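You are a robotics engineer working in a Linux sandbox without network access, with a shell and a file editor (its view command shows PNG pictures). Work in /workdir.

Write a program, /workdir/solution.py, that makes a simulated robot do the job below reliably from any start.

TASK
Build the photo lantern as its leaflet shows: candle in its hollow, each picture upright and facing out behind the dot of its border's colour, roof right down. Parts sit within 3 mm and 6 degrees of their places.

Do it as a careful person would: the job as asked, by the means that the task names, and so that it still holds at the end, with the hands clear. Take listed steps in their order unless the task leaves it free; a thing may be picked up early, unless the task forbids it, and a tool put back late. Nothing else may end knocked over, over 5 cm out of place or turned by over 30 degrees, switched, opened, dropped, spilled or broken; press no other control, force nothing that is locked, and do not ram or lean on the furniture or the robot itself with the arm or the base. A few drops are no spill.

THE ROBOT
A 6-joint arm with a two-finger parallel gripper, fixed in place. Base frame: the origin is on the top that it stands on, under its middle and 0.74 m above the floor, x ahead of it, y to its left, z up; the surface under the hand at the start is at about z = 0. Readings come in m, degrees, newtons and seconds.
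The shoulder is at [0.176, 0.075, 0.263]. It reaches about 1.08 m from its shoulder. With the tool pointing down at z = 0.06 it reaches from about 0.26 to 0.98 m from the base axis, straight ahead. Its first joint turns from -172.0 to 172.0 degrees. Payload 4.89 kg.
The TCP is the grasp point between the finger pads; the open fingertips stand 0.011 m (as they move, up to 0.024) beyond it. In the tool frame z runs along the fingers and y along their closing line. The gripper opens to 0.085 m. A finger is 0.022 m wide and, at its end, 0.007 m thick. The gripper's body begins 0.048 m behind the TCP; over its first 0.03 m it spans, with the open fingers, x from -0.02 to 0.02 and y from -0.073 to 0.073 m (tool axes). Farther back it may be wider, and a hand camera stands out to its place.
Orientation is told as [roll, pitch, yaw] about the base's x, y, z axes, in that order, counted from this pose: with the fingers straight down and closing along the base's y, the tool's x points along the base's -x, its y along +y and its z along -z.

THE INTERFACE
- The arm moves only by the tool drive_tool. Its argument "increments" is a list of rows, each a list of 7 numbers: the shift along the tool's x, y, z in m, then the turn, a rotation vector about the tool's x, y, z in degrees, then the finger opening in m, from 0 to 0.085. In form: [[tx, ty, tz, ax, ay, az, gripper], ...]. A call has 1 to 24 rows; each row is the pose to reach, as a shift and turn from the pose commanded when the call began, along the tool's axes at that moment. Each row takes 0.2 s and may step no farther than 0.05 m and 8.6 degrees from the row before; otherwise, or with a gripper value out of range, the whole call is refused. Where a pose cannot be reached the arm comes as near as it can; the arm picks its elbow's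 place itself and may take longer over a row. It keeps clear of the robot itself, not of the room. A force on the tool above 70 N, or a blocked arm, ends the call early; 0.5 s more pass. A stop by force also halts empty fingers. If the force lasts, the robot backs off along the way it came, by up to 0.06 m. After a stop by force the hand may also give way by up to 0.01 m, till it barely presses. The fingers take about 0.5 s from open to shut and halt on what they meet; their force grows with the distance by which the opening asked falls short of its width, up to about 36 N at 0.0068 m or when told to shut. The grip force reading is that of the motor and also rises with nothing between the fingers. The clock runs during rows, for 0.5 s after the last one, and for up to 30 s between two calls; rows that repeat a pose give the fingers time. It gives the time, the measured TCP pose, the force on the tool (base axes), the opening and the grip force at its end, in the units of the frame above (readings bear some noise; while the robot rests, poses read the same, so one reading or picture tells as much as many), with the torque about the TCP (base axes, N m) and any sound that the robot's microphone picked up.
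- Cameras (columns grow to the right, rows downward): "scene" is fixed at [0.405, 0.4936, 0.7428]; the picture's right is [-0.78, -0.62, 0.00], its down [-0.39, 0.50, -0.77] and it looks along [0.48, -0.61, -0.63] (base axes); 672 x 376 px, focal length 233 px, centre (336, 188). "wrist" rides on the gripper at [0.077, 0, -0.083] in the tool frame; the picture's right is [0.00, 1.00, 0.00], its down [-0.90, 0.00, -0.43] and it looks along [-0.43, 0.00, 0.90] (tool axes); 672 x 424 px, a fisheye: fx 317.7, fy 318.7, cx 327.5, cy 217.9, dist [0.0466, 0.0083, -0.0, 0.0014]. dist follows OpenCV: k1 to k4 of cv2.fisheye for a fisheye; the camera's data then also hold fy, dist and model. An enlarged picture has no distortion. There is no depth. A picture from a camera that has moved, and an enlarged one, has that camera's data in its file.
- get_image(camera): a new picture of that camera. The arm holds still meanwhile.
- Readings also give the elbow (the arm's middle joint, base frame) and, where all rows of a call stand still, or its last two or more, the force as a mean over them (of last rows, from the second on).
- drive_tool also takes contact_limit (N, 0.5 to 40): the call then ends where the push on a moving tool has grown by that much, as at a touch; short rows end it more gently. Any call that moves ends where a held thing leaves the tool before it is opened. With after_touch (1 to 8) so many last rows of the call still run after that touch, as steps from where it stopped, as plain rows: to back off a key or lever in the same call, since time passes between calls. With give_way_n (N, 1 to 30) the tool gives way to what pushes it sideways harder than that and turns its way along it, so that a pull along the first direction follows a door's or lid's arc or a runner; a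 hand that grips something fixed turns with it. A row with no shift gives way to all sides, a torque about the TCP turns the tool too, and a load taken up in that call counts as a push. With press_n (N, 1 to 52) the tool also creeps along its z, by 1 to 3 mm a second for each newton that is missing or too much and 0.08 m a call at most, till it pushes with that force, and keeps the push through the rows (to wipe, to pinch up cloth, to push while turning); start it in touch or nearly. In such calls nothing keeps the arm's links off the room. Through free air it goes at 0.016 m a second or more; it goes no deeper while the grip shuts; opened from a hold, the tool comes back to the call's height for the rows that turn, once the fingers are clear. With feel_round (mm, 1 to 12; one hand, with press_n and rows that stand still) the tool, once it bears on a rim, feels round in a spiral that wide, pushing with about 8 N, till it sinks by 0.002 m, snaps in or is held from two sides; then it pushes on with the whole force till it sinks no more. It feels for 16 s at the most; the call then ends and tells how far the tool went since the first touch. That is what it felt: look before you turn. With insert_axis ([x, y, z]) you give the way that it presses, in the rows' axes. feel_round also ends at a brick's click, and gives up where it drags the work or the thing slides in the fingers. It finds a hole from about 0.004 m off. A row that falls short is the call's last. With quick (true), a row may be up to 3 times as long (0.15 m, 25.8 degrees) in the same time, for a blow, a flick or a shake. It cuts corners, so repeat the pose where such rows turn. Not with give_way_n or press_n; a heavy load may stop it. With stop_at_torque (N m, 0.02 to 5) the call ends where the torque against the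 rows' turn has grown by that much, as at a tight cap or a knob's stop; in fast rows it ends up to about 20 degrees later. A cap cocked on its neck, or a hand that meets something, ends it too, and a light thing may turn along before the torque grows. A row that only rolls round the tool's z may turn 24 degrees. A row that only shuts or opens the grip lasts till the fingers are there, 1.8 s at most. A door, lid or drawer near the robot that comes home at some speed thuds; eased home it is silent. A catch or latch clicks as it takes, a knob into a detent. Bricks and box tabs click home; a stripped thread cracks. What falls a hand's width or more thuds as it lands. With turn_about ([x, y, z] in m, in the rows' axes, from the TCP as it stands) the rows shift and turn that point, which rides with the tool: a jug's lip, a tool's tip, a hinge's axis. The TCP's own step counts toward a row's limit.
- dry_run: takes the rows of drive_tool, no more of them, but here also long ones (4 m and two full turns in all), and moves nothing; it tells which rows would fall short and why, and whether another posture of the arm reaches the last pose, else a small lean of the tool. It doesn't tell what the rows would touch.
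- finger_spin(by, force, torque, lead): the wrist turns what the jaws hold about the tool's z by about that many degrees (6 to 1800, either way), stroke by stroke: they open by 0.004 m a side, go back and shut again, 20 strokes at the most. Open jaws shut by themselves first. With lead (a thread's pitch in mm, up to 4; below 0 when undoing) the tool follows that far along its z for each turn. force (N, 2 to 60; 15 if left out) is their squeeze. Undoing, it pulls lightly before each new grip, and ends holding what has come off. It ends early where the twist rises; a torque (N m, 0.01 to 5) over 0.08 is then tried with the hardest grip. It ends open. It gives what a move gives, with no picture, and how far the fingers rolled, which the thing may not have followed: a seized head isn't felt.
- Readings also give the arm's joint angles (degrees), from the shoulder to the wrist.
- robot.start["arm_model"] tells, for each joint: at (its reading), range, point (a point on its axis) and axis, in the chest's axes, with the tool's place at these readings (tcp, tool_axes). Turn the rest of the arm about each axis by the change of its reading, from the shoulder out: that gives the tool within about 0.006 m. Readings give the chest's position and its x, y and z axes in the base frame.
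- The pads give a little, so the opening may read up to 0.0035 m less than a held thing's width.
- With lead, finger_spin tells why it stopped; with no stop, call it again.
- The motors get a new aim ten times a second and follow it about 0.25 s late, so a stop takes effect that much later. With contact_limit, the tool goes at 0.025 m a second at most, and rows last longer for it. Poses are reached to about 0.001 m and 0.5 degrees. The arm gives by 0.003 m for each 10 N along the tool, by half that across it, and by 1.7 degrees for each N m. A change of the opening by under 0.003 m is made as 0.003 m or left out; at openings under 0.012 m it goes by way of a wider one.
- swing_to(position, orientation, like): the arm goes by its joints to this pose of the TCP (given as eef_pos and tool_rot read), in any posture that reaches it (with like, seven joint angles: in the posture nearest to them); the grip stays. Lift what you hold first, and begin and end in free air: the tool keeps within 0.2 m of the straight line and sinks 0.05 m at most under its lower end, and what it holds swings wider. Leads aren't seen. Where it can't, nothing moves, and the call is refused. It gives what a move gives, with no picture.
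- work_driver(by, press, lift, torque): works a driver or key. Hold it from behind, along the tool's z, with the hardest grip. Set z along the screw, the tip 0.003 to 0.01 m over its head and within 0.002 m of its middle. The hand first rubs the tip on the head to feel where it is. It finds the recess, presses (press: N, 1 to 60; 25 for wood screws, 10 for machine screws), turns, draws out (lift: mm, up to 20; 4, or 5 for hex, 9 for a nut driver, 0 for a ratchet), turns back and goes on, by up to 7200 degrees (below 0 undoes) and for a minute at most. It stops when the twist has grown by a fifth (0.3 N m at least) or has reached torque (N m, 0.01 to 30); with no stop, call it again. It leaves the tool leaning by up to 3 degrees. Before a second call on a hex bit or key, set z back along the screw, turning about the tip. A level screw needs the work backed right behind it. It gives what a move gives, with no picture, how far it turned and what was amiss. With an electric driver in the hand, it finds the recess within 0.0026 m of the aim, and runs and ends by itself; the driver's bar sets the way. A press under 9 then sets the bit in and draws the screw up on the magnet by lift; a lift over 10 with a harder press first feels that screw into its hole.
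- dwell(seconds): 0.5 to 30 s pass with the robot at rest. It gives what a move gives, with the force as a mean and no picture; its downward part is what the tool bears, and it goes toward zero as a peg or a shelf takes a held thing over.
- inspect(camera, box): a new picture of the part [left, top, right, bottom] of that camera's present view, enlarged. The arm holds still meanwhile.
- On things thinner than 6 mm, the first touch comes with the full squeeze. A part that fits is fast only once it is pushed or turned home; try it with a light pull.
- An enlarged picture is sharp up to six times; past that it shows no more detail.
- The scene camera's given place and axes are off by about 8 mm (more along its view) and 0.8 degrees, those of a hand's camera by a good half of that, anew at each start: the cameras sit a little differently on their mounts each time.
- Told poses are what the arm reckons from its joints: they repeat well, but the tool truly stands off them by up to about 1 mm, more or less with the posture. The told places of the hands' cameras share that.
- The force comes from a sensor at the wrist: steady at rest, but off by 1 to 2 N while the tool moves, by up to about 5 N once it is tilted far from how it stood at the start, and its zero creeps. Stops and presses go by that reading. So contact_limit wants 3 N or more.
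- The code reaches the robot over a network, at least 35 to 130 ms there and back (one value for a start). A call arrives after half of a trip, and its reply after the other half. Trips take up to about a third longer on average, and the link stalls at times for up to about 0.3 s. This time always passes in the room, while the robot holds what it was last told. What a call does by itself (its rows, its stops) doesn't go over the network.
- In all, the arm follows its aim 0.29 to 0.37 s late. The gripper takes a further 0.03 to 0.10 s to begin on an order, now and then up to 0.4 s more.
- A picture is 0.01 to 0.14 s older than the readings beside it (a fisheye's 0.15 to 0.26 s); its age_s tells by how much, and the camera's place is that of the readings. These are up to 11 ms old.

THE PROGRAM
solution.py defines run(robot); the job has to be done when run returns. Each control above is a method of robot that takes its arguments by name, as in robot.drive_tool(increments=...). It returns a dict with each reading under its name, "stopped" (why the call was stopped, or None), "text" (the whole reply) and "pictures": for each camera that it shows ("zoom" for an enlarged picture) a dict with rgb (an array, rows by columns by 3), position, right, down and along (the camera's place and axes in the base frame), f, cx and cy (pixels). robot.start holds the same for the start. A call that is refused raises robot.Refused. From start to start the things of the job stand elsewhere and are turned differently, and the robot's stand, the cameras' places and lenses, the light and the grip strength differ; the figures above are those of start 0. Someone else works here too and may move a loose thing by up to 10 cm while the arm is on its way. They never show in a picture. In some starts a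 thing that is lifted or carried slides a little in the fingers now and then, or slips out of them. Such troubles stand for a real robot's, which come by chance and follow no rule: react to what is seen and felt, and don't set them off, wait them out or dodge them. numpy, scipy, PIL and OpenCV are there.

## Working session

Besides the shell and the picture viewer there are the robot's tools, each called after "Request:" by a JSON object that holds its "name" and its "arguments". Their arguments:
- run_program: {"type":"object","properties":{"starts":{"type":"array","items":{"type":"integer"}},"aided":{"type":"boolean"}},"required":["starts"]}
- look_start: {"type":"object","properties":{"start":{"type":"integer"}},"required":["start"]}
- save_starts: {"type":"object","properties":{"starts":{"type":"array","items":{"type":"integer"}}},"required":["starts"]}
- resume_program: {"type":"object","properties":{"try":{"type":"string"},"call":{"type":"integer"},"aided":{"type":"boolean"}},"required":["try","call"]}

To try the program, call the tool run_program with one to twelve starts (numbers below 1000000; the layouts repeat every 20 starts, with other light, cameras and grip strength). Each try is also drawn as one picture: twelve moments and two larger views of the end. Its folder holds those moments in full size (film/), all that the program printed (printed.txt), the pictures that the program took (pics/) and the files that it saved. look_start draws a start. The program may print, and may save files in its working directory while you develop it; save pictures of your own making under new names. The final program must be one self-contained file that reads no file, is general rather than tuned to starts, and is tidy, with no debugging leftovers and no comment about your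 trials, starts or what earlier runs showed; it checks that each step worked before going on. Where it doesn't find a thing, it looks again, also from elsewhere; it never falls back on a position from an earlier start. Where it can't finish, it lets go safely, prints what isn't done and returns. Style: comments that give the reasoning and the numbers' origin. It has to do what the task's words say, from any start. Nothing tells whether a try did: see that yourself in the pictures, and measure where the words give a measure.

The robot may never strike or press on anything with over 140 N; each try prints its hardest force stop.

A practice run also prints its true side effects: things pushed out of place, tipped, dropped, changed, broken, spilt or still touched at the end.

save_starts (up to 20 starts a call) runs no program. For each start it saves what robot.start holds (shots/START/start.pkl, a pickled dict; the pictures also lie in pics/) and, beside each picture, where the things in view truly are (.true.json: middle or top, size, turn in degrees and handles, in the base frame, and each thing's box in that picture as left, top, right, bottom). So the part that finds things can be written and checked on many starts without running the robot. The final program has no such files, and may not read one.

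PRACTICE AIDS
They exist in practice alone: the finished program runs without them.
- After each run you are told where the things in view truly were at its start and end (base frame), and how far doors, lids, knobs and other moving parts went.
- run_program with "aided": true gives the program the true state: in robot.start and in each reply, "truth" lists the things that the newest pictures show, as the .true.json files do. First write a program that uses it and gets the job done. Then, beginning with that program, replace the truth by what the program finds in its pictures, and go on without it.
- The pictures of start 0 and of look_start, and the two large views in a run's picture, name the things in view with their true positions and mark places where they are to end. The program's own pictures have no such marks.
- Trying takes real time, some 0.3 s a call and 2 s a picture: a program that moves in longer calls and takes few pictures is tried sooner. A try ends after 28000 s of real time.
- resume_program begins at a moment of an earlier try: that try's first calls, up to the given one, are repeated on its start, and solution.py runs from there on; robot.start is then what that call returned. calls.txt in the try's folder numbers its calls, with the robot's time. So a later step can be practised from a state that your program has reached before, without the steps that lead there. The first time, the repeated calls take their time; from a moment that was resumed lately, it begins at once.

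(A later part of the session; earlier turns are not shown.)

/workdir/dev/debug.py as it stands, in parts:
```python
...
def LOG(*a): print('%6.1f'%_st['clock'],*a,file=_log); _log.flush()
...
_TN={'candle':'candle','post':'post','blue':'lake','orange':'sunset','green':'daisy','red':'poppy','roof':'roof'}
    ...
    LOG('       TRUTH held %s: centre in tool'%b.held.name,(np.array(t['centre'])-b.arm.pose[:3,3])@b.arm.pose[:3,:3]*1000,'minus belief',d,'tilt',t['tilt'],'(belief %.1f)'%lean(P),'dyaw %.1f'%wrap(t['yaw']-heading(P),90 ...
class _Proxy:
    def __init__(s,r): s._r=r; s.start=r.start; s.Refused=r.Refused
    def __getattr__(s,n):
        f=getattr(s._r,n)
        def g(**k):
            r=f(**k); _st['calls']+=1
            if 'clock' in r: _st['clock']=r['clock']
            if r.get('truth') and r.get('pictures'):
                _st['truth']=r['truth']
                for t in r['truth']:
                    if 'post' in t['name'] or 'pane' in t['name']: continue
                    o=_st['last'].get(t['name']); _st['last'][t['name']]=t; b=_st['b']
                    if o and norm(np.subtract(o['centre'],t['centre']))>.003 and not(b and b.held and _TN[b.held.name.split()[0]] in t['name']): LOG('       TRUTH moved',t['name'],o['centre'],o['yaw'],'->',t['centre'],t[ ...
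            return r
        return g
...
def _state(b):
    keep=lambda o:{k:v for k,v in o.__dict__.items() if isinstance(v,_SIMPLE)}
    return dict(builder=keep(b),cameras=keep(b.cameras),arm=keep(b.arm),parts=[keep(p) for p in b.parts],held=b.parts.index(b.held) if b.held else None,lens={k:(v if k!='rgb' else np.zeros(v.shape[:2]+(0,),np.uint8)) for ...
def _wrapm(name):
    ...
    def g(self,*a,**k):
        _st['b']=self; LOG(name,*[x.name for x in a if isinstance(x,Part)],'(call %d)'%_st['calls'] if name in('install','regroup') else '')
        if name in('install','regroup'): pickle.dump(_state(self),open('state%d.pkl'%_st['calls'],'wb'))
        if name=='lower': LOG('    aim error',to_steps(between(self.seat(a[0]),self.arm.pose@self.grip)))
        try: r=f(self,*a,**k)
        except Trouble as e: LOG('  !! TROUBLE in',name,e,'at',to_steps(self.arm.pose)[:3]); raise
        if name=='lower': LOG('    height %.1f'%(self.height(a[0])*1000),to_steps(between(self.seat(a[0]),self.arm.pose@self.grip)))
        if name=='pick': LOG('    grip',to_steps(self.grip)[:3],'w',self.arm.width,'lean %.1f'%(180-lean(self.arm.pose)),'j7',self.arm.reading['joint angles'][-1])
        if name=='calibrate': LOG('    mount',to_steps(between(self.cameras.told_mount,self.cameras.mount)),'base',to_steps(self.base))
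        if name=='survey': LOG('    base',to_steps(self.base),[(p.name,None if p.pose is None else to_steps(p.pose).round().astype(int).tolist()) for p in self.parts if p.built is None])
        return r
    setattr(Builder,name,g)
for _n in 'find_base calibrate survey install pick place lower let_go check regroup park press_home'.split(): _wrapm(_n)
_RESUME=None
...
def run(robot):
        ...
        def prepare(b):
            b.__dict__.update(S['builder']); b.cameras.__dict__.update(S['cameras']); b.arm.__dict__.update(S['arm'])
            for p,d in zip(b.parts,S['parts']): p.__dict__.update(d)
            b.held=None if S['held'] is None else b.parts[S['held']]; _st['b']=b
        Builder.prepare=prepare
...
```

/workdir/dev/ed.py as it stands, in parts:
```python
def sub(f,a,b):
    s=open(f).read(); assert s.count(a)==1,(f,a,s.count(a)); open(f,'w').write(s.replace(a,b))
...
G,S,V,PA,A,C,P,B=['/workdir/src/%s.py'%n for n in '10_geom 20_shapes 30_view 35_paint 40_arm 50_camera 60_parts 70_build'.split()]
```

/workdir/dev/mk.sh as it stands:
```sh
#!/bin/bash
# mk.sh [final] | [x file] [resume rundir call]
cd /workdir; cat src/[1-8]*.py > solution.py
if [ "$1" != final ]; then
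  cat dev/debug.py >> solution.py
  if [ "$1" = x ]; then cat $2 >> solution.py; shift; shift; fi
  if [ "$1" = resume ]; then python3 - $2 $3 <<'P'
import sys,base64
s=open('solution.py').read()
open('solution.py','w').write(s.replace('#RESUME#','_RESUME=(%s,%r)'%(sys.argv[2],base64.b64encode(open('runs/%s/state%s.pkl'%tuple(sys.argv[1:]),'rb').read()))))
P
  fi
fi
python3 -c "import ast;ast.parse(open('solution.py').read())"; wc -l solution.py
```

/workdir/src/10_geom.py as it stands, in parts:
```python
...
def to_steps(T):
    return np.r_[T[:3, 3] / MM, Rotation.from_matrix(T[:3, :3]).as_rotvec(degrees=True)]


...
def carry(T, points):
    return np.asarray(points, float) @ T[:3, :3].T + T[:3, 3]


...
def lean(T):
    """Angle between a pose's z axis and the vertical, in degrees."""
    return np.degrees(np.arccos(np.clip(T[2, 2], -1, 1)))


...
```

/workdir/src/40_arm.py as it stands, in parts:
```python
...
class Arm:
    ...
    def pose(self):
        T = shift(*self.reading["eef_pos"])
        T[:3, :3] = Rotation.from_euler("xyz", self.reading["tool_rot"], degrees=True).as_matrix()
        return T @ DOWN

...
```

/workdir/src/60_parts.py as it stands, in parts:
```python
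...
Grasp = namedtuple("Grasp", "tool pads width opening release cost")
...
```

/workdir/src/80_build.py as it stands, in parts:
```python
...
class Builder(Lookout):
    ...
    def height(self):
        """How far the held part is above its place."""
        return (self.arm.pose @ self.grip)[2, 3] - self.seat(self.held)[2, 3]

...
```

```bash
cd /workdir; cat src/60_parts.py src/70_look.py
```

```text
# ---------------------------------------------------------------------------------------------
# The parts: how each is found, held and put in.
# ---------------------------------------------------------------------------------------------

QUARTERS = (0, 90, 180, 270)

# tool and pads are in the part's axes; pads is where they touch it, with y along their closing
# line. release is how far above its seat the part has to be let go, since the hand is in the way.
Grasp = namedtuple("Grasp", "tool pads width opening release cost")


class Part:
    holder = None               # the shape of what it stands in at first
    rest = shift(z=MAT_Z)       # how it stands, but for its place and heading
    posts = ()                  # the posts that guide it in
    pitches = (0, 12, -12, 24, -24)     # how the hand may lean between the pads
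    # How far it may have moved in the fingers, at most and as a rule (mm and degrees, pads' axes).
    # Flat pads fix all but a slide across or along them and a turn between them.
    held_limits, held_spread = [6, 0, 16, 0, 6, 0], [1.5, 0.5, 2, 0.4, 1.5, 0.5]
    top = None                  # how high it is, if it may be pushed there
    check_from = 0              # where it is checked from, in multiples of its way from the base's middle

    def __init__(self, name, seat):
        self.name = name
        self.seat = seat        # its place, in the base's axes
        self.pose = None        # where it is while loose, as long as that is known
        self.last = None        # where it was when it got lost
        self.home = None        # where it stood at first
        self.built = None       # where it was last seen in the lantern, in the base's axes

    def grasps(self, pose):
        """(pose, grasp) pairs by which it can be put in its place."""
        pads = [turn(z=spin) @ shift(z=self.grip_height) for spin in self.grip_turns]
        return [(pose, Grasp(T @ DOWN @ turn(y=pitch), T, self.width, self.opening, 0, 0))
                for T, pitch in itertools.product(pads, self.pitches)]

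    def landings(self):
        """(marks, rest, headings) for the ways in which it may have come to rest."""
        return [(self.marks, shift(z=z), self.headings) for z in self.levels]


class Candle(Part):
    shape, marks, headings = CANDLE, CANDLE_MARKS, [0]
    middle, size = 0.012, 0.035     # for aiming close-ups: a height on it, and their half width
    width, opening = 0.038, 0.056
    grip_height = 0.030         # leaves the fingertips 8 mm up, clear of the 6 mm deep hollow's rim
    grip_turns = seat_turns = range(0, 360, 30)
    entry = HOLLOW_DEPTH        # how far above its seat it first meets the lantern
    loose_spread = [2, 2, 0.7, 0.1, 0.1, 0]
    levels = MAT_Z, BASE_TOP    # what it may land on


class Roof(Part):
    shape, marks, headings = ROOF, ROOF_MARKS, range(0, 90, 5)
    middle, size = 0.03, 0.075
    width, opening = 0.032, 0.054
    grip_height, top = 0.062, 0.067
    grip_turns = seat_turns = QUARTERS
    entry = TENON
    loose_spread = [2, 2, 0.7, 0.1, 0.1, 1]
    held_limits, held_spread = [4, 0, 16, 0, 8, 10], [1.5, 0.5, 2, 1.5, 2, 3]    # its round knob can spin
    levels = MAT_Z, 0.03, BASE_TOP + POST_BODY + TENON

    def __init__(self, posts):
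        super().__init__("roof", shift(z=POST_BODY))
        self.posts = posts


class TallPart(Part):
    """A part that topples when it falls. It is then pinched by its sides with the hand leaning
    about halfway over, and stood up by leaning the hand as far the other way."""

    def pinches(self, heights, pitches):
        """pitch is the tool's angle to the part; depth, how far past its middle the pads reach."""
        width, opening = self.pinch_width, self.pinch_width + 0.01
        for spin, height, pitch, depth in itertools.product(self.pinch_turns, heights, pitches, self.depths):
            pads = turn(z=spin) @ shift(z=height)
            corner = shift(x=0.011 * np.sign(90 - pitch), z=-fingertip(width))      # the pads' lowest
            tool = pads @ shift(x=depth) @ DOWN @ turn(y=-pitch) @ corner
            cost = (max(self.depths) - depth + 0.2 * abs(height - heights[0])) / MM
            yield Grasp(tool, pads, width, opening, self.release(height), cost)

    def grasps(self, pose):
        found = super().grasps(pose)
        if lean(pose) > 20:
            found += itertools.product(self.either_end(pose), self.pinches(self.pinch_heights, (30, 38, 45, 52)))
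        return found

    def carries(self, pose):
        """(pose, grasp) pairs that only serve to lay it down somewhere else."""
        return list(itertools.product([pose], self.pinches((0.05, 0.03, 0.07, 0.012, 0.086), (50, 70, 90, 110, 130))))

    def lying(self, x, y, z, heading, tilt=90):
        """Its pose with its middle at this point, tipped over by the tilt."""
        return shift(x, y, z) @ turn(z=heading) @ turn(x=tilt) @ shift(z=-self.length / 2)

    def landings(self):
        def propped(tilt, floor):
            return self.lying(0, 0, floor + self.width / 2 + self.length / 2 * np.cos(np.radians(tilt)), 0, tilt)

        rests = [propped(90, MAT_Z), propped(90, BASE_TOP)] + [propped(tilt, MAT_Z) for tilt in (76, 56, 32)]
        return [(self.marks, self.rest, self.headings)] + [(self.lying_marks, T, range(0, 360, 8)) for T in rests]


class Post(TallPart):
    shape, marks, headings, holder, rest = POST, POST_MARKS, [0], RACK, shift(z=RACK_TOP)
    middle, size = 0.06, 0.045
    width, opening = 0.014, 0.036
    grip_height, top = POST_BODY, POST_BODY + TENON
    grip_turns = seat_turns = QUARTERS
    entry = TENON
    loose_spread = [2, 2, 0.7, 0.5, 0.5, 3]
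    length, lying_marks = POST_BODY, LYING_POST_MARKS
    pinch_width, pinch_turns, pinch_heights = 0.014, QUARTERS, (0.08, 0.068, 0.09)
    depths = 0.011, 0.0055, 0.003       # it is 7 mm from its middle to what it lies on

    def either_end(self, pose):
        return [pose, pose @ shift(z=POST_BODY) @ turn(x=180)]

    def release(self, height):
        return 0


class Pane(TallPart):
    shape, headings, holder = PANE, range(0, 180, 5), STAND
    middle, size = 0.06, 0.055
    width, opening = 0.003, 0.028
    grip_height = top = PANE_HEIGHT
    grip_turns, seat_turns = (0, 180), (0,)
    pitches = (0, 12, -12, -24)     # at +24 the camera would no longer see its lower corner
    entry = POST_BODY + TENON
    check_from = 3              # from in front, since edge on its height wouldn't show
    loose_spread = [2, 1, 0.5, 1.5, 0.1, 1]     # it leans by about 2 degrees in its stand
    length = PANE_HEIGHT
    pinch_width, pinch_turns, pinch_heights = 0.072, (90, 270), (0.078, 0.088, 0.066)
    depths = 0.01, 0.005, 0.002     # at the least, the tips come down on what it lies on

    def __init__(self, colour, posts):
        side = turn(z=90 * SIDE_COLOURS.index(colour) - 90) @ shift(y=PITCH)
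        super().__init__(f"{colour} pane", side)
        self.colour, self.marks, self.lying_marks = colour, pane_marks(colour), lying_pane_marks(colour)
        self.posts = [post for post in posts if norm((post.seat - side)[:3, 3]) < 1.5 * PITCH]

    def either_end(self, pose):
        return [pose]

    def release(self, height):
        """Pads on its sides reach up to 18 mm below where they hold it, and must stay above the posts."""
        return self.entry + 0.004 - (height - 0.018)


def leaflet():
    """The parts in the order of the leaflet's steps 2 to 8."""
    posts = [Post(f"post {n + 1}", shift(i * PITCH, j * PITCH)) for n, (i, j) in enumerate(CORNERS)]
    panes = [Pane(colour, posts) for colour in ("blue", "orange", "green", "red")]
    return [Candle("candle", shift(z=-HOLLOW_DEPTH)), *posts, *panes, Roof(posts)]

# ---------------------------------------------------------------------------------------------
# Keeping track of what is where.
# ---------------------------------------------------------------------------------------------

SURVEY_Z = 0.38         # from here one wide picture takes in the whole mat
SEEN = 0.5              # share of a shape's edges that must match; bare mat gives under 0.3
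BASE_SPREAD = [2, 2, 0.7, 0.05, 0.05, 1]


def facing(point):
    """The yaw that puts the last joint near the middle of its range at this place."""
    return np.degrees(np.arctan2(point[1], point[0])) - 15


def camera_over(point, z, x=0.0, y=0.0):
    """The hand's pose that has the camera over a point, or so far aside along the tool's axes."""
    return hand_down(*point[:2], z, facing(point)) @ shift(x - 0.077, y)


class Lookout:
    def __init__(self, robot):
        self.arm = Arm(robot)
        self.cameras = Cameras(robot, self.arm)
        self.parts = leaflet()
        self.base = None        # the base's pose
        self.mat = None         # the mat's pose
        self.mat_tone = None    # its colour in the wrist camera
        self.held = None        # the part in the fingers
        self.grasp = None       # how it was taken
        self.grip = None        # its pose in the tool's axes

    def other_parts(self, but=None):
        poses = [(part, part.pose if part.built is None else self.base @ part.built) for part in self.parts]
        return [(part.shape, pose) for part, pose in poses if pose is not None and part not in (but, self.held)]

    def things(self, but=None):
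        """(shape, pose) of all that is known to stand on the mat, the base first."""
        holders = [(part.holder, part.home) for part in self.parts if part.holder and part.home is not None]
        return [(BASE, self.base), (PLATE, shift())] + holders + self.other_parts(but)

    def room(self, tool, opening, but=None):
        """The least gaps between the arm's end in this pose and the things, and the surroundings."""
        hand, wrist = hand_shape(opening, camera=True), wrist_points(tool)
        points = carry(tool, hand.points)

        def gap(shape, pose):
            return min(shape.distance(pose, points), shape.distance(pose, wrist) - WRIST_RADIUS,
                       hand.distance(tool, carry(pose, shape.points)))

        return (min(gap(shape, pose) for shape, pose in self.things(but) if shape is not PLATE),
                min(gap(shape, self.mat @ pose) for shape, pose in SURROUNDINGS))

    def seat(self, part):
        """The part's place in the room; a pane or the roof is aimed at its posts' tops as they are."""
        if not part.posts:
            return self.base @ part.seat
        meant = np.array([carry(between(part.seat, post.seat), [0, 0, POST_BODY])[:2] for post in part.posts])
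        seen = np.array([carry(between(part.seat, post.built), [0, 0, POST_BODY + 0.005])[:2] for post in part.posts])
        off = seen.mean(0) - meant.mean(0)
        twist = np.angle(np.vdot(meant @ [1, 1j], (seen - off) @ [1, 1j]), deg=True)
        return self.base @ part.seat @ shift(*off) @ turn(z=twist)

    def past_held(self, view):
        if self.held:
            view.blockers.append((self.held.shape, view.tool @ self.grip))
        return view

    def wide(self):
        return self.past_held(self.cameras.wide())

    def close_up(self, point, half):
        return self.past_held(self.cameras.close_up(point, half))

    def paint(self, view, colour):
        return likeness(tones(view.rgb) - self.mat_tone, colour)

    def visit(self, tool):
        """Goes to a viewpoint if it is in reach and clear of the wall; returns whether it did."""
        clear = self.mat is None or min(self.room(tool, self.arm.opening)) > 0.01
        if not clear or self.arm.spin_to(tool) is None:
            return False
        self.arm.travel(tool)
        return True

    # ----- The base -----

    def find_base(self):
        """Follows the likeliest sighting of the four dots, till a close-up confirms one."""
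        def sightings(view):
            survey = Survey(against_white(view), np.zeros(2), 0.9, 0.004)
            found = survey.search(BASE_MARKS, shift(z=BASE_TOP), range(0, 360, 6), 3)
            return [(score, pose) for score, pose in found if INNER_RADIUS < norm(pose[:2, 3]) < 0.85]

        def confirms(guess):
            self.base = guess
            pose, share = match(self.close_up(guess[:3, 3], 0.09), BASE, [guess],
                                [6, 6, 12, 0, 0, 5], [3, 3, 10, 1, 1, 2], self.things()[1:])
            self.base = at_height(upright(pose), guess[2, 3])
            return share > 0.7

        if self.base is not None:
            self.arm.travel(camera_over(self.base[:3, 3], SURVEY_Z))
            if confirms(self.base):
                return
        leads, tried = [], []
        for _ in range(10):
            leads += sightings(self.cameras.scene()) + sightings(self.wide())
            leads = [lead for lead in leads if all(norm((lead[1] - T)[:2, 3]) > 0.03 for T in tried)]
            score, guess = max(leads, key=lambda lead: lead[0], default=(0, None))
            if score < 0.75:        # the base gives about 0.95, the leaflet's drawings about 0.6
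                here = self.arm.pose
                any(self.visit(hand_down(*here[:2, 3], SURVEY_Z, yaw_of(here) + spin)) for spin in (80, 120))
                continue
            self.arm.travel(camera_over(guess[:3, 3], SURVEY_Z))
            guess = max(sightings(self.wide()), key=lambda lead: lead[0], default=(0, guess))[1]
            if confirms(guess):
                return
            tried.append(guess)
        self.base = None
        raise Trouble("the base is nowhere to be seen")

    def calibrate(self):
        """The wrist camera sits up to 12 mm off its told place and the holes allow about 1 mm,
        so its true place is worked out from views of the base, turned and leaning all ways."""
        sightings, middle = [], self.base[:3, 3]
        for spin, roll, pitch in ((-135, 0, 0), (-90, 15, 15), (-45, -15, 0), (0, 0, -20),
                                  (45, 15, 0), (90, -15, -15), (135, 0, 15)):
            goal = hand_down(*middle[:2], 0.185, facing(middle) + spin) @ turn(roll, pitch)
            spin = self.arm.spin_to(goal)
            if spin is None:
                continue
            if sightings:
                self.arm.swing(goal, spin)
            else:
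                self.arm.travel(goal)
            view = self.close_up(middle, 0.085)
            seen, share = match(view, BASE, [self.base], [24, 24, 12, 0, 0, 0], [8, 8, 8, 2, 2, 3])
            seen, share = fit(view, BASE, seen, [8, 8, 8, 2, 2, 3])
            if share < 0.7:
                raise Trouble("the base isn't where it was")
            sightings.append((view, seen))
        self.base, misfit = self.cameras.learn_mount(sightings, self.base)
        if len(sightings) < 4 or misfit > 0.6:      # mm; agreeing views leave 0.1 to 0.3
            raise Trouble("the views of the base disagree")

    def locate_base(self, view, rough):
        limits, others = [8, 8, 0, 0, 0, 4] if rough else [2, 2, 0, 0, 0, 0], self.things()[1:]
        if rough or len(view.outline(BASE, self.base, others)[0]) > 25:     # a leaning hand may not see it
            pose, share = match(view, BASE, [self.base], limits, BASE_SPREAD, others)
            if share < SEEN:
                raise Trouble("the base isn't where it was")
            self.base = upright(pose)

    def locate_posts(self, view, posts):
        """A post has play in its hole, so its top may stand a millimetre or more aside."""
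        for post in posts:
            pose, share = fit(view, POST, self.base @ post.built, [0.2, 0.2, 0.2, 1, 1, 2], self.things(but=post))
            if share > SEEN:
                post.built = between(self.base, pose)

    # ----- Loose parts -----

    def survey(self, but=None):
        """Looks at the mat from four sides and finds the loose parts that stand. Returns the views."""
        middle, views = self.base[:3, 3], []
        spins = (135, 45, -45, -135) if self.arm.reading["joint angles"][-1] < 0 else (-135, -45, 45, 135)
        for spin in spins:
            if self.visit(hand_down(*middle[:2], SURVEY_Z, facing(middle) + spin) @ shift(x=0.1)):
                views.append(self.wide())
        survey = Survey(against_mat(views, middle), middle, 0.55, 0.003)
        if self.mat is None:
            self.mat = survey.mat_pose()
            self.mat_tone = np.median([tone for view in views if (tone := mat_tone(view, middle)) is not None], 0)
        taken = []
        for part in [part for part in self.parts if part.built is None and part is not but]:
            found = [pose for score, pose in survey.search(part.marks, part.rest, part.headings, 9)
                     if score > 0.33 and BASE.distance(self.base, pose[None, :3, 3]) > 0.01
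                     and all(norm((pose - T)[:2, 3]) > 0.025 for T in taken)]
            part.pose = found[0] if found else None
            if found:
                taken.append(part.pose)
                if isinstance(part, Post):      # a first guess; the close-up tries other headings too
                    part.pose = part.pose @ turn(z=heading(self.mat))
                if isinstance(part, Pane):
                    part.pose = self.face_front(part.pose, survey.views)
            if part.home is None:
                part.home = part.pose
        return survey.views

    @staticmethod
    def face_front(pose, views):
        """A pane's pose, turned round if need be so that its y axis comes out of the picture."""
        points = carry(pose, [(x * MM, 0, z * MM) for x in range(-20, 21, 5) for z in range(30, 81, 5)])
        votes = 0
        for view, tone in views:        # a back is at least 0.7 plain, a picture under 0.2
            side = (view.eye - points[0]) @ pose[:3, 1] / norm(view.eye - points[0])
            plain = likeness(sample(np.float32(tone), view.project(points)), "plain")
            votes += (abs(side) > 0.15) * side * (view.shows(points) * (0.45 - plain)).sum()
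        return pose @ turn(z=0 if votes > 0 else 180)

    def lose(self, part, why):
        part.last, part.pose = part.pose, None
        raise Trouble(f"the {part.name} {why}")

    def locate_standing(self, part):
        """Fits a part that the survey has found, in a close-up."""
        view = self.close_up(carry(part.pose, [0, 0, part.middle]), part.size + 0.015)
        others = self.things(but=part)[1:]
        spins = (0, 15, -15, 30, -30, 45) if isinstance(part, Post) else (0,)
        pose, _ = match(view, part.shape, [part.pose @ turn(z=spin) for spin in spins],
                        [14, 14, 0, 0, 0, 6 * (len(part.headings) > 1)], part.loose_spread, others)
        pose, share = fit(view, part.shape, pose, part.loose_spread, others)
        if share < SEEN:
            self.lose(part, "isn't where it was")
        part.pose = self.face_front(pose, [(view, tones(view.rgb) - self.mat_tone)]) if isinstance(part, Pane) else pose
        if part.holder and norm((pose - part.home)[:2, 3]) < 0.02:
            part.home = at_height(upright(pose), part.rest[2, 3])

    def locate_near(self, part, axes):
        """The last look before the grasp, from so near that the camera's errors hardly count."""
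        size = part.size if lean(part.pose) < 20 else 0.075
        view = self.close_up(carry(part.pose, [0, 0, part.middle]), size)
        pose, share = match(view, part.shape, [part.pose], [2, 2, 0, 0, 0, 0], [1, 1, 0.3, 0.3, 0.3, 0.5],
                            self.things(but=part)[1:], axes)
        if share < 0.4:
            self.lose(part, "isn't where it was")
        part.pose = pose

    def seek(self, part):
        """Finds a part that has fallen or been moved, however it has come to rest."""
        views = [without(view, tone, self.other_parts(but=part)) for view, tone in self.survey(but=part)]
        survey = Survey(views, self.base[:3, 3], 0.55, 0.004)
        last = (self.base if part.last is None else part.last)[:2, 3]
        leads = [(score - 0.3 * norm(pose[:2, 3] - last), marks, pose) for marks, rest, headings in part.landings()
                 for score, pose in survey.search(marks, rest, headings, 3, z_step=0.008)]
        tried = []
        for _, marks, guess in sorted(leads, key=lambda lead: -lead[0]):
            middle = carry(guess, [0, 0, part.middle])
            if len(tried) < 3 and all(norm((middle - point)[:2]) > 0.05 for point in tried):
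                tried.append(middle)
                if self.examine(part, marks, guess):
                    return
        raise Trouble(f"the {part.name} is nowhere to be seen")

    def examine(self, part, marks, guess):
        """Looks at a guess from all round, and settles the part's pose if it is there."""
        middle, views = carry(guess, [0, 0, part.middle]), []
        for x, y in (0, -0.15), (0.14, 0), (0, 0.15), (-0.02, 0):
            if self.visit(camera_over(middle, TRAVEL_Z, x, y)):
                views.append(self.close_up(middle, 0.11))
        pose, share = self.fit_all(part, marks, guess, views)
        if share < SEEN:
            return False
        if isinstance(part, Post) and lean(pose) > 20:      # the pads will roll it level
            level = np.cross(pose[:3, 2], [0, 0, 1]) @ pose[:3, :2]
            pose = pose @ turn(z=np.degrees(np.arctan2(level[1], level[0])))
        part.pose = self.right_way_up(part, pose, views) if isinstance(part, Pane) else pose
        return True

    def fit_all(self, part, marks, guess, views):
        """A pose from several close-ups, first by colour and then by edges; and the edges' share."""
        if len(views) < 2:
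            return guess, 0.0
        others, spread = self.things(but=part), [2, 2, 2, 2, 2, 2]
        tinted = [without(view, tones(view.rgb) - self.mat_tone, self.other_parts(but=part)) for view in views]
        pose = home_in(tinted, marks, guess, part.middle)
        if isinstance(part, Post):      # colour doesn't tell how it is rolled
            pose = pose if pose[2, 2] > 0 else part.either_end(pose)[1]
            pose = max((pose @ turn(z=spin) for spin in range(0, 90, 10)),
                       key=lambda T: sum(fit(view, POST, T, spread, others)[1] for view in views))
        for limit in 3, 1:
            fits = [(view, *match(view, part.shape, [pose], [limit] * 3 + [0] * 3, spread, others,
                                  pose @ shift(z=part.middle))) for view in views]
            fits = sorted(fits, key=lambda f: -f[2])[:3]
            pose = triangulate([(view, seen) for view, seen, _ in fits], part.shape)
        return pose, fits[1][2]

    def right_way_up(self, part, pose, views):
        """Settles which end of a pane is its top, and which face its picture."""
        pose = self.face_front(pose, [(view, tones(view.rgb) - self.mat_tone) for view in views])
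        other_way = shift(z=PANE_HEIGHT) @ turn(y=180)
        if abs(pose[2, 2]) > 0.8:       # it stands, as it fell, on its foot
            return pose if pose[2, 2] > 0 else pose @ other_way
        middle = carry(pose, [0, 0, PANE_HEIGHT / 2])
        self.visit(camera_over(middle + 0.2 * np.sign(pose[2, 1]) * pose[:3, 1], 0.24))
        view = self.close_up(middle, 0.068)
        seen, _ = match(view, PANE, [pose], [2, 0, 2, 0, 0, 0], [1, 1, 1, 1, 1, 1], self.things(but=part))
        return pose if squareness(view, seen, self.paint(view, part.colour)) > 0 else pose @ other_way

    # ----- The part in the fingers, and in the lantern -----

    def check_hold(self):
        # The pads give, so the opening reads a little under the part's width.
        if self.held and not max(0.001, self.grasp.width - 0.004) < self.arm.width < self.grasp.width + 0.002:
            part, self.held = self.held, None
            part.pose = self.arm.pose @ self.grip
            self.lose(part, "isn't in the fingers")

    def look_at_held(self):
        self.check_hold()
        part = self.held
        pinched = self.grasp.width > part.width or self.grip[2, 2] > -0.88
        middle = carry(self.arm.pose @ self.grip, [0, 0, part.middle])
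        view = self.cameras.close_up(middle, 0.08 if pinched else part.size + 0.015)
        guess, pads = view.tool @ self.grip, view.tool @ between(self.grasp.tool, self.grasp.pads)
        if isinstance(part, Pane) and not pinched:
            pads = guess @ shift(z=PANE_HEIGHT - 0.01)
            pose, share = slid_pane(view, guess, pads, self.paint(view, part.colour))
            pose, _ = fit(view, PANE, pose, [0.3, 0.3, 1, 0.2, 0.5, 0.3], (), pads, 0.6 * MM)
        else:
            pose, share = match(view, part.shape, [guess], part.held_limits, part.held_spread, self.things(), pads)
        if share < 0.4:
            raise Trouble(f"the {part.name} can't be made out in the fingers")
        self.grip = between(view.tool, pose)

    def measure(self, part):
        """How a part that was put in stands against its place (mm and degrees); None if it isn't seen."""
        middle = self.base[:2, 3]
        front = middle + part.check_from * (self.seat(part)[:2, 3] - middle)
        yaw = yaw_of(self.arm.pose)
        for spot, spin in (front, 0), (middle, 90), (middle, -90):
            self.arm.travel(hand_down(*spot, TRAVEL_Z, yaw + spin))
            view = self.close_up(carry(self.base, [0, 0, part.seat[2, 3] / 2 + part.middle]), 0.095)
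            self.locate_base(view, rough=False)
            spread, others = [0.5, 0.5, 0.5, 0.5, 0.5, 1], self.things(but=part)
            pose, share = fit(view, part.shape, self.seat(part), spread, others)
            raised = [shift(z=z) @ self.seat(part) for z in np.arange(0.003, part.entry + 0.002, 0.002)]
            high, high_share = match(view, part.shape, raised, np.zeros(6), spread, others)
            if high_share > share + 0.12:       # long upright edges match at any height
                pose, share = high, high_share
            if share > SEEN:
                self.locate_posts(view, [p for p in self.parts if isinstance(p, Post) and p.built is not None])
                return to_steps(between(self.base @ part.seat, pose))
        return None
```

```bash
cd /workdir; cat src/80_build.py; cat dev/lib.py dev/ed.py dev/sum.sh dev/m.py
```

```text
# ---------------------------------------------------------------------------------------------
# Building.
# ---------------------------------------------------------------------------------------------

TOUCH = 5               # N at which lowering ends; a part slides in the fingers at 16 N
MAX_LEAN = 53           # degrees; beyond it the gripper's body would come down on the mat


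def with_margin(tool, margin):
    """Poses round this one that must be in reach too, to leave room for corrections."""
    inward = -0.01 * margin * tool[:2, 3] / norm(tool[:2, 3])
    return [tool @ turn(z=5 * margin), tool @ turn(z=-5 * margin), shift(*inward, -0.006 * margin) @ tool]


def approach_axes(tool, point):
    """Axes at a point, with y along the closing line and z the way up that stays between the pads."""
    T = shift(*point)
    across = np.cross(tool[:3, 1], [0, 0, 1])
    T[:3, 0], T[:3, 1] = across / norm(across), tool[:3, 1]
    T[:3, 2] = np.cross(T[:3, 0], T[:3, 1])
    return T


class Builder(Lookout):

    # ----- Choosing how to hold the hand -----

    def awkwardness(self, tool, opening, part):
        """A cost for a pose of the hand: for leaning, for a last joint far from its middle, for passing
        near other things, and for holding the camera out beyond the mat. Infinite if it would touch."""
        tilt = 180 - lean(tool)
        if tilt > MAX_LEAN:
            return np.inf
        things, surroundings = self.room(tool, opening, but=part)
        if things < 0.5 * MM or surroundings < -1 * MM:     # fingertips may graze the mat
            return np.inf
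        outside = max(abs(carry(between(self.mat, tool), [0.1, 0, -0.09])[:2]) - MAT_HALF)
        return (tilt / 2 + tilt ** 2 / 200 + 0.03 * abs(wrap(yaw_of(tool) - facing(tool[:2, 3])))
                + 3 * max(0, 15 - things / MM) + 0.5 * max(0, outside / MM + 10))

    def seats(self, part, grasp):
        """The poses in which the part may be let go in the lantern, by how it is turned there."""
        return {spin: shift(z=grasp.release) @ self.seat(part) @ turn(z=spin) for spin in part.seat_turns}

    def ways_to(self, goals, part, grasp):
        """(cost, key, tool's pose) for those of the part's goals where the hand has room, handiest first."""
        tools = {key: goal @ grasp.tool for key, goal in goals.items()}
        ways = [(self.awkwardness(tool, grasp.opening, part), key, tool) for key, tool in tools.items()]
        return sorted((way for way in ways if way[0] < np.inf), key=lambda way: way[0])

    def can_reach(self, tool, margin=1.0):
        return self.arm.spin_to(tool, with_margin(tool, margin)) is not None

    def choose(self, part, choices, goal=None):
        """The handiest (pose, grasp) pair that has room and reach both where the part is and at
        the goal, or else at its seat. None if there is no such pair."""
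        options = []
        for pose, grasp in choices:
            cost = self.awkwardness(pose @ grasp.tool, grasp.opening, part) + grasp.cost
            if cost < np.inf:
                ways = self.ways_to(self.seats(part, grasp) if goal is None else {0: goal}, part, grasp)
                options += [(cost + ways[0][0], pose, grasp, ways)] if ways else []
        options.sort(key=lambda option: option[0])
        for margin, (_, pose, grasp, ways) in itertools.product((1, 0.5, 0.2, 0), options[:24]):
            self.arm.opening = grasp.opening
            if self.can_reach(pose @ grasp.tool, margin) and any(self.can_reach(tool, margin) for _, _, tool in ways):
                return pose, grasp
        return None

    def free_spots(self, part):
        """The three points of the mat that are farthest from everything else, but 6 cm apart."""
        points = carry(self.mat, [(x, y, MAT_Z) for x in np.arange(-0.3, 0.31, 0.02) for y in np.arange(-0.1, 0.11, 0.02)])
        taken = np.vstack([carry(pose, shape.points) for shape, pose in self.things(but=part)])[::3, :2]
        free = norm(points[:, None, :2] - taken, 2).min(1) * (abs(norm(points[:, :2], 1) - 0.55) < 0.2)
        for _ in range(3):
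            spot = points[free.argmax()]
            free[norm(points - spot, 1) < 0.06] = 0
            yield spot

    # ----- Taking -----

    def take(self, part, grasp):
        arm = self.arm
        arm.opening = grasp.opening
        axes = approach_axes(part.pose @ grasp.tool, (part.pose @ grasp.pads)[:3, 3])
        up = axes[:3, 2]
        arm.travel(shift(*0.05 * up) @ part.pose @ grasp.tool)
        self.locate_near(part, axes)
        tool = part.pose @ grasp.tool
        arm.go(shift(*0.04 * up) @ tool)
        arm.settle(shift(*0.04 * up) @ tool)
        touched = arm.line(tool, step=0.005, contact_limit=6)
        if norm((arm.pose - tool)[:3, 3]) > 0.003:
            self.lose(part, "can't be got at")
        if not touched:
            arm.settle(tool)
        arm.fingers(0)
        error = to_steps(between(arm.pose, tool))       # the pads square it
        self.held, self.grasp = part, grasp
        self.grip = from_steps(error * [1, 0, 1, 0, 1, 0]) @ np.linalg.inv(grasp.tool)
        self.check_hold()
        arm.go(shift(*0.025 * up) @ arm.pose, step=0.006)       # straight out of its holder
        self.check_hold()
        if (clear := self.clear_of_plate(arm.pose)) is not None:
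            arm.go(clear, step=0.006)

    def clear_of_plate(self, tool):
        """A pose farther out from which the held part can rise past the robot's plate, if one is needed."""
        def gap(tool):
            return PLATE.distance(shift(), carry(tool @ self.grip, self.held.shape.points) * [1, 1, 0] + [0, 0, 0.08])

        outward = tool[:2, 3] / norm(tool[:2, 3])
        tools = [shift(*outward * way) @ tool for way in np.arange(0, 0.1, 0.002)]
        return None if gap(tool) > 0.012 else next((T for T in tools if gap(T) > 0.012), tools[-1])

    def set_down(self, pose):
        part, arm = self.held, self.arm
        tool = pose @ np.linalg.inv(self.grip)
        above = shift(z=0.025) @ tool
        clear = self.clear_of_plate(above)
        arm.travel(above if clear is None else clear)
        arm.go(above)
        arm.line(shift(z=-0.004) @ tool, step=0.003, contact_limit=TOUCH)
        self.let_go()
        part.pose = pose

    def lay_out(self, part):
        """Moves a fallen part to where there is room to take it for the lantern."""
        tilt = 90 * np.sign(part.pose[2, 1])        # the same side stays up
        for x, y, z in self.free_spots(part):
            poses = [part.lying(x, y, z + part.width / 2, angle, tilt) for angle in range(0, 360, 30)]
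            there = self.choose(part, [(pose, grasp) for pose in poses for T, grasp in part.grasps(pose) if T is pose])
            here = there and self.choose(part, part.carries(part.pose), shift(z=0.012) @ there[0])
            if here:
                self.take(part, here[1])
                self.set_down(there[0])
                if not self.examine(part, part.lying_marks, part.pose):
                    self.lose(part, "isn't where it was laid")
                return

    def pick(self, part):
        if part.pose is None:
            self.seek(part)
        elif lean(part.pose) < 5 and (choice := self.choose(part, part.grasps(part.pose))):
            # Seen from straight above, a tall part's place and height can't be told apart.
            sides = [at_height(choice[0] @ choice[1].tool @ shift(y=side), TRAVEL_Z) for side in (0.11, -0.11)]
            self.arm.travel(min(sides, key=lambda tool: abs(norm(tool[:2, 3]) - 0.55)))
            self.locate_standing(part)
        choice = self.choose(part, part.grasps(part.pose))
        if not choice and isinstance(part, TallPart) and lean(part.pose) > 20:
            self.lay_out(part)
            choice = self.choose(part, part.grasps(part.pose))
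        if not choice:
            self.lose(part, "can't be got at")
        part.pose, grasp = choice
        self.take(part, grasp)

    # ----- Putting in -----

    def tool_at(self, spin, height, aside=0.0):
        """The tool's pose that has the held part so far above its place, or a share of the way from
        there toward the base's middle."""
        seat = self.seat(self.held)
        return shift(*aside * (self.base - seat)[:2, 3], height) @ seat @ turn(z=spin) @ np.linalg.inv(self.grip)

    def height(self):
        """How far the held part is above its place."""
        return (self.arm.pose @ self.grip)[2, 3] - self.seat(self.held)[2, 3]

    def place(self, part):
        arm = self.arm
        ways = self.ways_to(self.seats(part, self.grasp), part, self.grasp)
        spin = next((spin for margin in (1, 0.2, 0) for _, spin, tool in ways if self.can_reach(tool, margin)), None)
        if spin is None:
            raise Trouble(f"the {part.name}'s place is out of reach")
        over = at_height(self.tool_at(spin, 0, 0.3), TRAVEL_Z)
        arm.travel(straightened(over))
        self.look_at_held()
        self.locate_base(self.close_up(self.base[:3, 3], 0.09), rough=True)
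        if lean(over) <= 150:
            arm.go(over)
        for attempt in range(4):
            arm.go(self.tool_at(spin, part.entry + 0.014, 0.3))
            self.look_at_held()
            view = self.close_up(carry(self.base, [0, 0, part.seat[2, 3] / 2 + part.entry / 2]), 0.085)
            self.locate_base(view, rough=False)
            self.locate_posts(view, part.posts)
            arm.go(self.tool_at(spin, part.entry + 0.012), step=0.01)
            arm.go(self.tool_at(spin, part.entry + 0.004), step=0.005)
            arm.settle(self.tool_at(spin, part.entry + 0.004), self.grip[:3, 3])
            self.lower(part)
            if self.went_in(part, feel=attempt > 0):
                return
            arm.go(shift(z=part.entry + 0.014 - self.height()) @ arm.pose, step=0.01)
        raise Trouble(f"the {part.name} doesn't go in")

    def lower(self, part):
        """Straight down till it touches: slowly at the mouth and at the bottom, since the arm
        stops 0.3 s late and then presses with 3 N for each millimetre."""
        arm, release = self.arm, self.grasp.release
        stages = [(part.entry - 0.018, 0.002), (release or 0.008, 0.005)] if part.entry > 0.03 else []
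        for height, step in stages + [(-0.008, 0.002)] * (not release):
            if arm.line(shift(z=height - self.height()) @ arm.pose, step, contact_limit=TOUCH):
                break
        self.check_hold()

    def went_in(self, part, feel):
        if isinstance(part, Pane):      # 20 mm down the grooves it is in; drawn back, it would pull a post out
            return self.height() < 0.08
        if self.height() > 0.002:       # it may have slid in the fingers
            self.look_at_held()
        if self.height() > 0.002 and feel:
            down = [float(x) for x in -self.arm.pose[2, :3]]
            self.arm.drive([self.arm.pose] * 3, press_n=8, feel_round=3, insert_axis=down)
            self.check_hold()
        return self.height() < 0.002

    def let_go(self):
        self.arm.fingers(self.grasp.opening)
        self.held = None
        self.arm.go(shift(z=0.05) @ self.arm.pose, step=0.015)

    def press_home(self, part, height):
        """Pushes a part that has stuck on its way down, with the tips of the shut fingers."""
        arm = self.arm
        tools = [self.seat(part) @ turn(z=spin) @ shift(z=part.top + fingertip(0)) @ DOWN for spin in (0, 180)]
        tool = min(tools, key=lambda tool: abs(wrap(yaw_of(tool) - facing(tool[:2, 3]))))
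        arm.opening = 0
        arm.travel(shift(z=height + 0.015) @ tool)
        arm.line(shift(z=-0.002) @ tool, step=0.002, contact_limit=12)
        arm.rise()

    def check(self, part):
        miss = self.measure(part)
        if miss is not None and miss[2] > 2 and part.top:
            self.press_home(part, miss[2] * MM)
            miss = self.measure(part)
        if miss is None:
            part.built, part.pose, part.last = None, None, self.base
        if miss is None or norm(miss[:3]) > 3 or norm(miss[3:]) > 6:       # the task's tolerances
            raise Trouble(f"the {part.name} isn't in its place")

    def install(self, part):
        if part.built is None:
            if self.held is not part:
                self.pick(part)
            self.place(part)
            part.built = part.seat
            self.let_go()
        self.check(part)

    def regroup(self):
        """After trouble: up and out of the way, and a fresh look at the base."""
        try:
            self.check_hold()
        except Trouble as trouble:
            print(trouble)
        if not self.held and self.arm.opening < 0.02:
            self.arm.fingers(self.grasp.opening if self.grasp else 0.03)
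        self.arm.rise()
        self.find_base()

    def prepare(self):
        self.arm.rise()
        self.find_base()
        self.calibrate()
        self.survey()

    def park(self):
        """Leaves the hand empty and clear; a part that is still held goes back where it was taken."""
        if self.held:
            self.set_down(self.held.pose)
        self.arm.rise()


def run(robot):
    def persist(step, mend, tries):
        """Runs a step till it works, mending things before each new try. Returns whether it did."""
        for attempt in range(tries):
            try:
                if attempt:
                    mend()
                step()
                return True
            except (Trouble, robot.Refused) as trouble:
                print(trouble)
        return False

    builder = Builder(robot)
    to_do = list(builder.parts)
    if persist(builder.prepare, lambda: None, 3):
        while to_do and persist(lambda: builder.install(to_do[0]), builder.regroup, 5):
            to_do.pop(0)
    persist(builder.park, builder.regroup, 2)
    print("Not done: " + ", ".join(part.name for part in to_do) if to_do else "The lantern is built.")
import glob,pickle,json,sys,time
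exec(compile(''.join(open(_f).read() for _f in sorted(glob.glob('/workdir/src/[1-8]*.py'))),'all','exec'))
np.set_printoptions(suppress=True,linewidth=170,precision=2)
def picpose(p):
    T=np.eye(4); u,_,v=np.linalg.svd(np.array([p['right'],p['down'],p['along']]).T); T[:3,:3]=u@v; T[:3,3]=p['position']; return T
def load(i):
    s=pickle.load(open(f'/workdir/shots/{i}/start.pkl','rb')); T={}
    for c in ['scene','wrist']:
        for t in json.load(open(f'/workdir/shots/{i}/pics/000_{c}.true.json'))['things']: T[(t['name'],tuple(t['centre']))]=t
    return s,list(T.values())
def named(T,n): return [t for t in T if n in t['name']]
def tile(ims,cols):
    rows=[np.hstack(ims[i:i+cols]) for i in range(0,len(ims),cols)]; W=max(r.shape[1] for r in rows)
    return np.vstack([np.pad(r,((0,0),(0,W-r.shape[1]),(0,0))) for r in rows])
def save(name,rgb): cv2.imwrite('/workdir/view/'+name,np.clip(rgb,0,255).astype(np.uint8)[...,::-1])
TOLD=shift(0.077, 0, -0.0835) @ turn(y=-25.5) @ turn(z=90)
def unpack(d,mount=None):
    mount=TOLD if mount is None else mount
    p=dict(rgb=d['rgb'],f=d['focal'][0],fy=d['focal'][1],cx=d['centre'][0],cy=d['centre'][1],dist=d['dist'],model='fisheye' if d['dist'] is not None else None)
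    return View(p,d['tool']@mount,[(hand_shape(d['width']),d['tool'])],d['tool'])
def datas():
    for f in sorted(glob.glob('/workdir/runs/01[23]_*/data.pkl'),key=lambda f:int(f.split('start')[1].split('/')[0])):
        D=pickle.load(open(f,'rb')); D['truth']=list({(t['name'],tuple(t['centre'])):t for t in D['truth']}.values()); D['n']=int(f.split('start')[1].split('/')[0]); yield D
def loadv(f):
    d=pickle.load(open(f,'rb')); d['rgb']=cv2.imdecode(d['jpg'],1); v=unpack(d,d['mount']); v.d=d; v.f=f; return v
def overlay(v,items,scale=1):
    im=cv2.resize(v.rgb.astype(np.uint8),None,fx=scale,fy=scale,interpolation=cv2.INTER_CUBIC)
    for sh,T,oth in items:
        for u in v.outline(sh,T,oth)[1]: cv2.circle(im,tuple(np.int32(((u+.5)*scale-.5)*16)),16,(255,0,255),-1,cv2.LINE_AA,4)
    return im
def sub(f,a,b):
    s=open(f).read(); assert s.count(a)==1,(f,a,s.count(a)); open(f,'w').write(s.replace(a,b))
def cut(f,a,b,new):
    s=open(f).read(); i=s.index(a); j=s.index(b,i) if b else len(s); open(f,'w').write(s[:i]+new+s[j:])
G,S,V,PA,A,C,P,B=['/workdir/src/%s.py'%n for n in '10_geom 20_shapes 30_view 35_paint 40_arm 50_camera 60_parts 70_build'.split()]
#!/bin/bash
for d in /workdir/runs/$1_*; do echo "== $(basename $d): $(tail -1 $d/printed.txt)"; grep -h "TROUBLE in install\|TROUBLE in park\|left the tool\|press_home\|feel_round" $d/log.txt | cut -c1-150; grep -h "TRUTH moved" $d/log.txt | grep -v "0.047\] \|0.169\] " | cut -c1-150; echo "   lowers $(grep -c ' lower [a-z]* *[a-z0-9]* *$' $d/log.txt) lowshares: $(grep -h 'share 0\.[0-5]' $d/log.txt | grep -v 'measure' | awk '{print $4"/"$5"/"$(NF-2)}' | tr '\n' ' ' | cut -c1-300)"; done
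import sys,cv2,glob,numpy as np
# usage: m.py out cols height files...
out,cols,h=sys.argv[1],int(sys.argv[2]),int(sys.argv[3])
fs=sys.argv[4:]
ims=[]
for f in fs:
    im=cv2.imread(f); s=h/im.shape[0]
    im=cv2.resize(im,None,fx=s,fy=s,interpolation=cv2.INTER_CUBIC if s>1 else cv2.INTER_AREA)
    cv2.putText(im,f.split('/')[-1][:-4],(4,18),0,0.6,(0,0,255),2)
    ims.append(im)
rows=[np.hstack(ims[i:i+cols]) for i in range(0,len(ims),cols)]
W=max(r.shape[1] for r in rows)
cv2.imwrite(out,np.vstack([np.pad(r,((0,0),(0,W-r.shape[1]),(0,0))) for r in rows]))
```

```bash
cd /workdir; python3 - <<'E'
exec(open('dev/ed.py').read())
f='dev/debug.py'
sub(f,"return dict(builder=keep(b),","return dict(grasp=b.grasp and tuple(b.grasp),builder=keep(b),")
sub(f,"self.height(a[0])*1000","self.height()*1000")
sub(f,"        if name=='pick': LOG('    grip',","        if name in('examine','seek'): LOG('    ->',r,None if a[0].pose is None else ('centre',carry(a[0].pose,[0,0,_H(a[0])])*1000,'lean %.1f'%lean(a[0].pose),'z',a[0].pose[:3,2],'y',a[0].pose[:3,1])); _truth_part(a[0])\n        if name=='choose': LOG('    ->',r and (to_steps(r[1].tool),'rel',r[1].release,'cost',r[1].cost,'hand lean %.0f'%(180-lean(r[0]@r[1].tool))))\n        if name=='take': LOG('    grip',")
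sub(f,"'find_base calibrate survey install pick place lower let_go check regroup park press_home'","'find_base calibrate survey install pick take choose seek examine lay_out set_down place lower let_go check regroup park press_home'")
sub(f,"b.held=None if S['held'] is None","b.grasp=S['grasp'] and Grasp(*S['grasp']); b.held=None if S['held'] is None")
sub(f,"class _Proxy:","""def _H(p): return {'candle':.0175,'post':.05,'roof':.0335}.get(p.name.split()[0],.049)
def _truth_part(p):
    for t in _st['truth'] or ():
        if _TN[p.name.split()[0]] in t['name']: LOG('       TRUTH',t['name'],t['centre'],'yaw',t['yaw'],'tilt',t['tilt'])
class _Proxy:""")
s=open('dev/ed.py').read().replace("G,S,V,PA,A,C,P,B=","G,S,V,PA,A,C,P,L,B=").replace("70_build","70_look 80_build"); open('dev/ed.py','w').write(s)
E
dev/mk.sh; ls runs | tail -5
```

```text
1726 solution.py
025_start24
025_start25
025_start26
026_start18
027_start18
```

Request:
{"name": "run_program", "arguments": {"starts": [0,2,10], "aided": true}}

```text
start 0: the program ran to its end; ended at 470 s after 455 calls; force stops 0; side effects: none; picture: runs/028_start0/film.png
truly, at the start (base frame, m): plaster lantern base middle [0.48, 0.009, 0.022], turned 47.0 degrees; battery candle middle [0.56, 0.161, 0.027], turned -50.0 degrees; grooved post middle [0.749, 0.213, 0.073], turned -135.0 degrees; grooved post middle [0.711, 0.175, 0.073], turned -135.0 degrees; grooved post middle [0.672, 0.136, 0.073], turned -135.0 degrees; grooved post middle [0.634, 0.098, 0.073], turned -135.0 degrees; lake pane middle [0.323, -0.268, 0.058], turned -135.0 degrees; sunset pane middle [0.408, -0.183, 0.058], turned -135.0 degrees; daisy pane middle [0.326, -0.101, 0.058], turned -135.0 degrees; poppy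 pane middle [0.241, -0.186, 0.058], turned -135.0 degrees; lantern roof middle [0.603, 0.244, 0.043], turned -135.0 degrees; photo lantern leaflet middle [0.701, -0.186, 0.133], turned -136.0 degrees
truly, at the end (base frame, m): plaster lantern base middle [0.48, 0.009, 0.022], turned 47.0 degrees; grooved post middle [0.423, 0.007, 0.085], turned -133.0 degrees; grooved post middle [0.478, 0.066, 0.085], turned 137.0 degrees; grooved post middle [0.537, 0.011, 0.085], turned -132.0 degrees; lake pane middle [0.451, 0.036, 0.084], turned -133.0 degrees; daisy pane middle [0.508, 0.038, 0.084], turned 138.0 degrees; lantern roof middle [0.48, 0.01, 0.169], turned 137.0 degrees; photo lantern project board middle [0.479, 0.007, 0.013], turned -135.0 degrees; photo lantern leaflet middle [0.701, -0.186, 0.133], turned -136.0 degrees
The lantern is built.

start 2: the program ran to its end; ended at 482 s after 440 calls; force stops 0; side effects: none; picture: runs/028_start2/film.png
truly, at the start (base frame, m): plaster lantern base middle [0.332, -0.562, 0.022], turned 93.0 degrees; battery candle middle [0.225, -0.463, 0.027], turned 120.0 degrees; grooved post middle [0.321, -0.171, 0.073], turned -90.0 degrees; grooved post middle [0.321, -0.225, 0.073], turned -90.0 degrees; grooved post middle [0.321, -0.279, 0.073], turned -90.0 degrees; grooved post middle [0.321, -0.333, 0.073], turned -90.0 degrees; lake pane middle [0.359, -0.812, 0.058], turned -90.0 degrees; sunset pane middle [0.359, -0.692, 0.058], turned -90.0 degrees; daisy pane middle [0.244, -0.692, 0.058], turned -90.0 degrees; poppy pane middle [0.244, -0.812, 0.058], turned -90.0 degrees; lantern roof middle [0.196, -0.252, 0.043], turned -90.0 degrees
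truly, at the end (base frame, m): plaster lantern base middle [0.332, -0.562, 0.022], turned 93.0 degrees; grooved post middle [0.37, -0.52, 0.085], turned -177.0 degrees; grooved post middle [0.293, -0.604, 0.085], turned -88.0 degrees; grooved post middle [0.29, -0.524, 0.085], turned -88.0 degrees; lake pane middle [0.292, -0.564, 0.084], turned -88.0 degrees; lantern roof middle [0.331, -0.562, 0.169], turned -88.0 degrees; photo lantern project board middle [0.276, -0.507, 0.013], turned -90.0 degrees; photo lantern leaflet middle [0.561, -0.559, 0.133], turned -89.0 degrees
The lantern is built.

start 10: the program ran to its end; ended at 472 s after 443 calls; force stops 0; side effects: none; picture: runs/028_start10/film.png
truly, at the start (base frame, m): plaster lantern base middle [0.419, -0.279, 0.022], turned 10.0 degrees; battery candle middle [0.582, -0.225, 0.027], turned 180.0 degrees; grooved post middle [0.783, -0.331, 0.073], turned 180.0 degrees; grooved post middle [0.729, -0.331, 0.073], turned 180.0 degrees; grooved post middle [0.675, -0.331, 0.073], turned 180.0 degrees; grooved post middle [0.621, -0.331, 0.073], turned 180.0 degrees; lake pane middle [0.142, -0.368, 0.058], turned 180.0 degrees; sunset pane middle [0.262, -0.368, 0.058], turned 180.0 degrees; daisy pane middle [0.262, -0.253, 0.058], turned 180.0 degrees; poppy pane middle [0.142, -0.253, 0.058], turned 180.0 degrees; lantern roof middle [0.702, -0.206, 0.043], turned 180.0 degrees
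truly, at the end (base frame, m): plaster lantern base middle [0.419, -0.279, 0.022], turned 10.0 degrees; grooved post middle [0.465, -0.312, 0.085], turned 99.0 degrees; grooved post middle [0.451, -0.233, 0.085], turned 100.0 degrees; grooved post middle [0.372, -0.246, 0.085], turned -170.0 degrees; lake pane middle [0.412, -0.24, 0.084], turned -169.0 degrees; poppy pane middle [0.425, -0.319, 0.084], turned 10.0 degrees; lantern roof middle [0.419, -0.28, 0.169], turned 100.0 degrees; photo lantern project board middle [0.447, -0.285, 0.013], turned 180.0 degrees; photo lantern leaflet middle [0.437, -0.572, 0.133], turned 179.0 degrees
The lantern is built.
```

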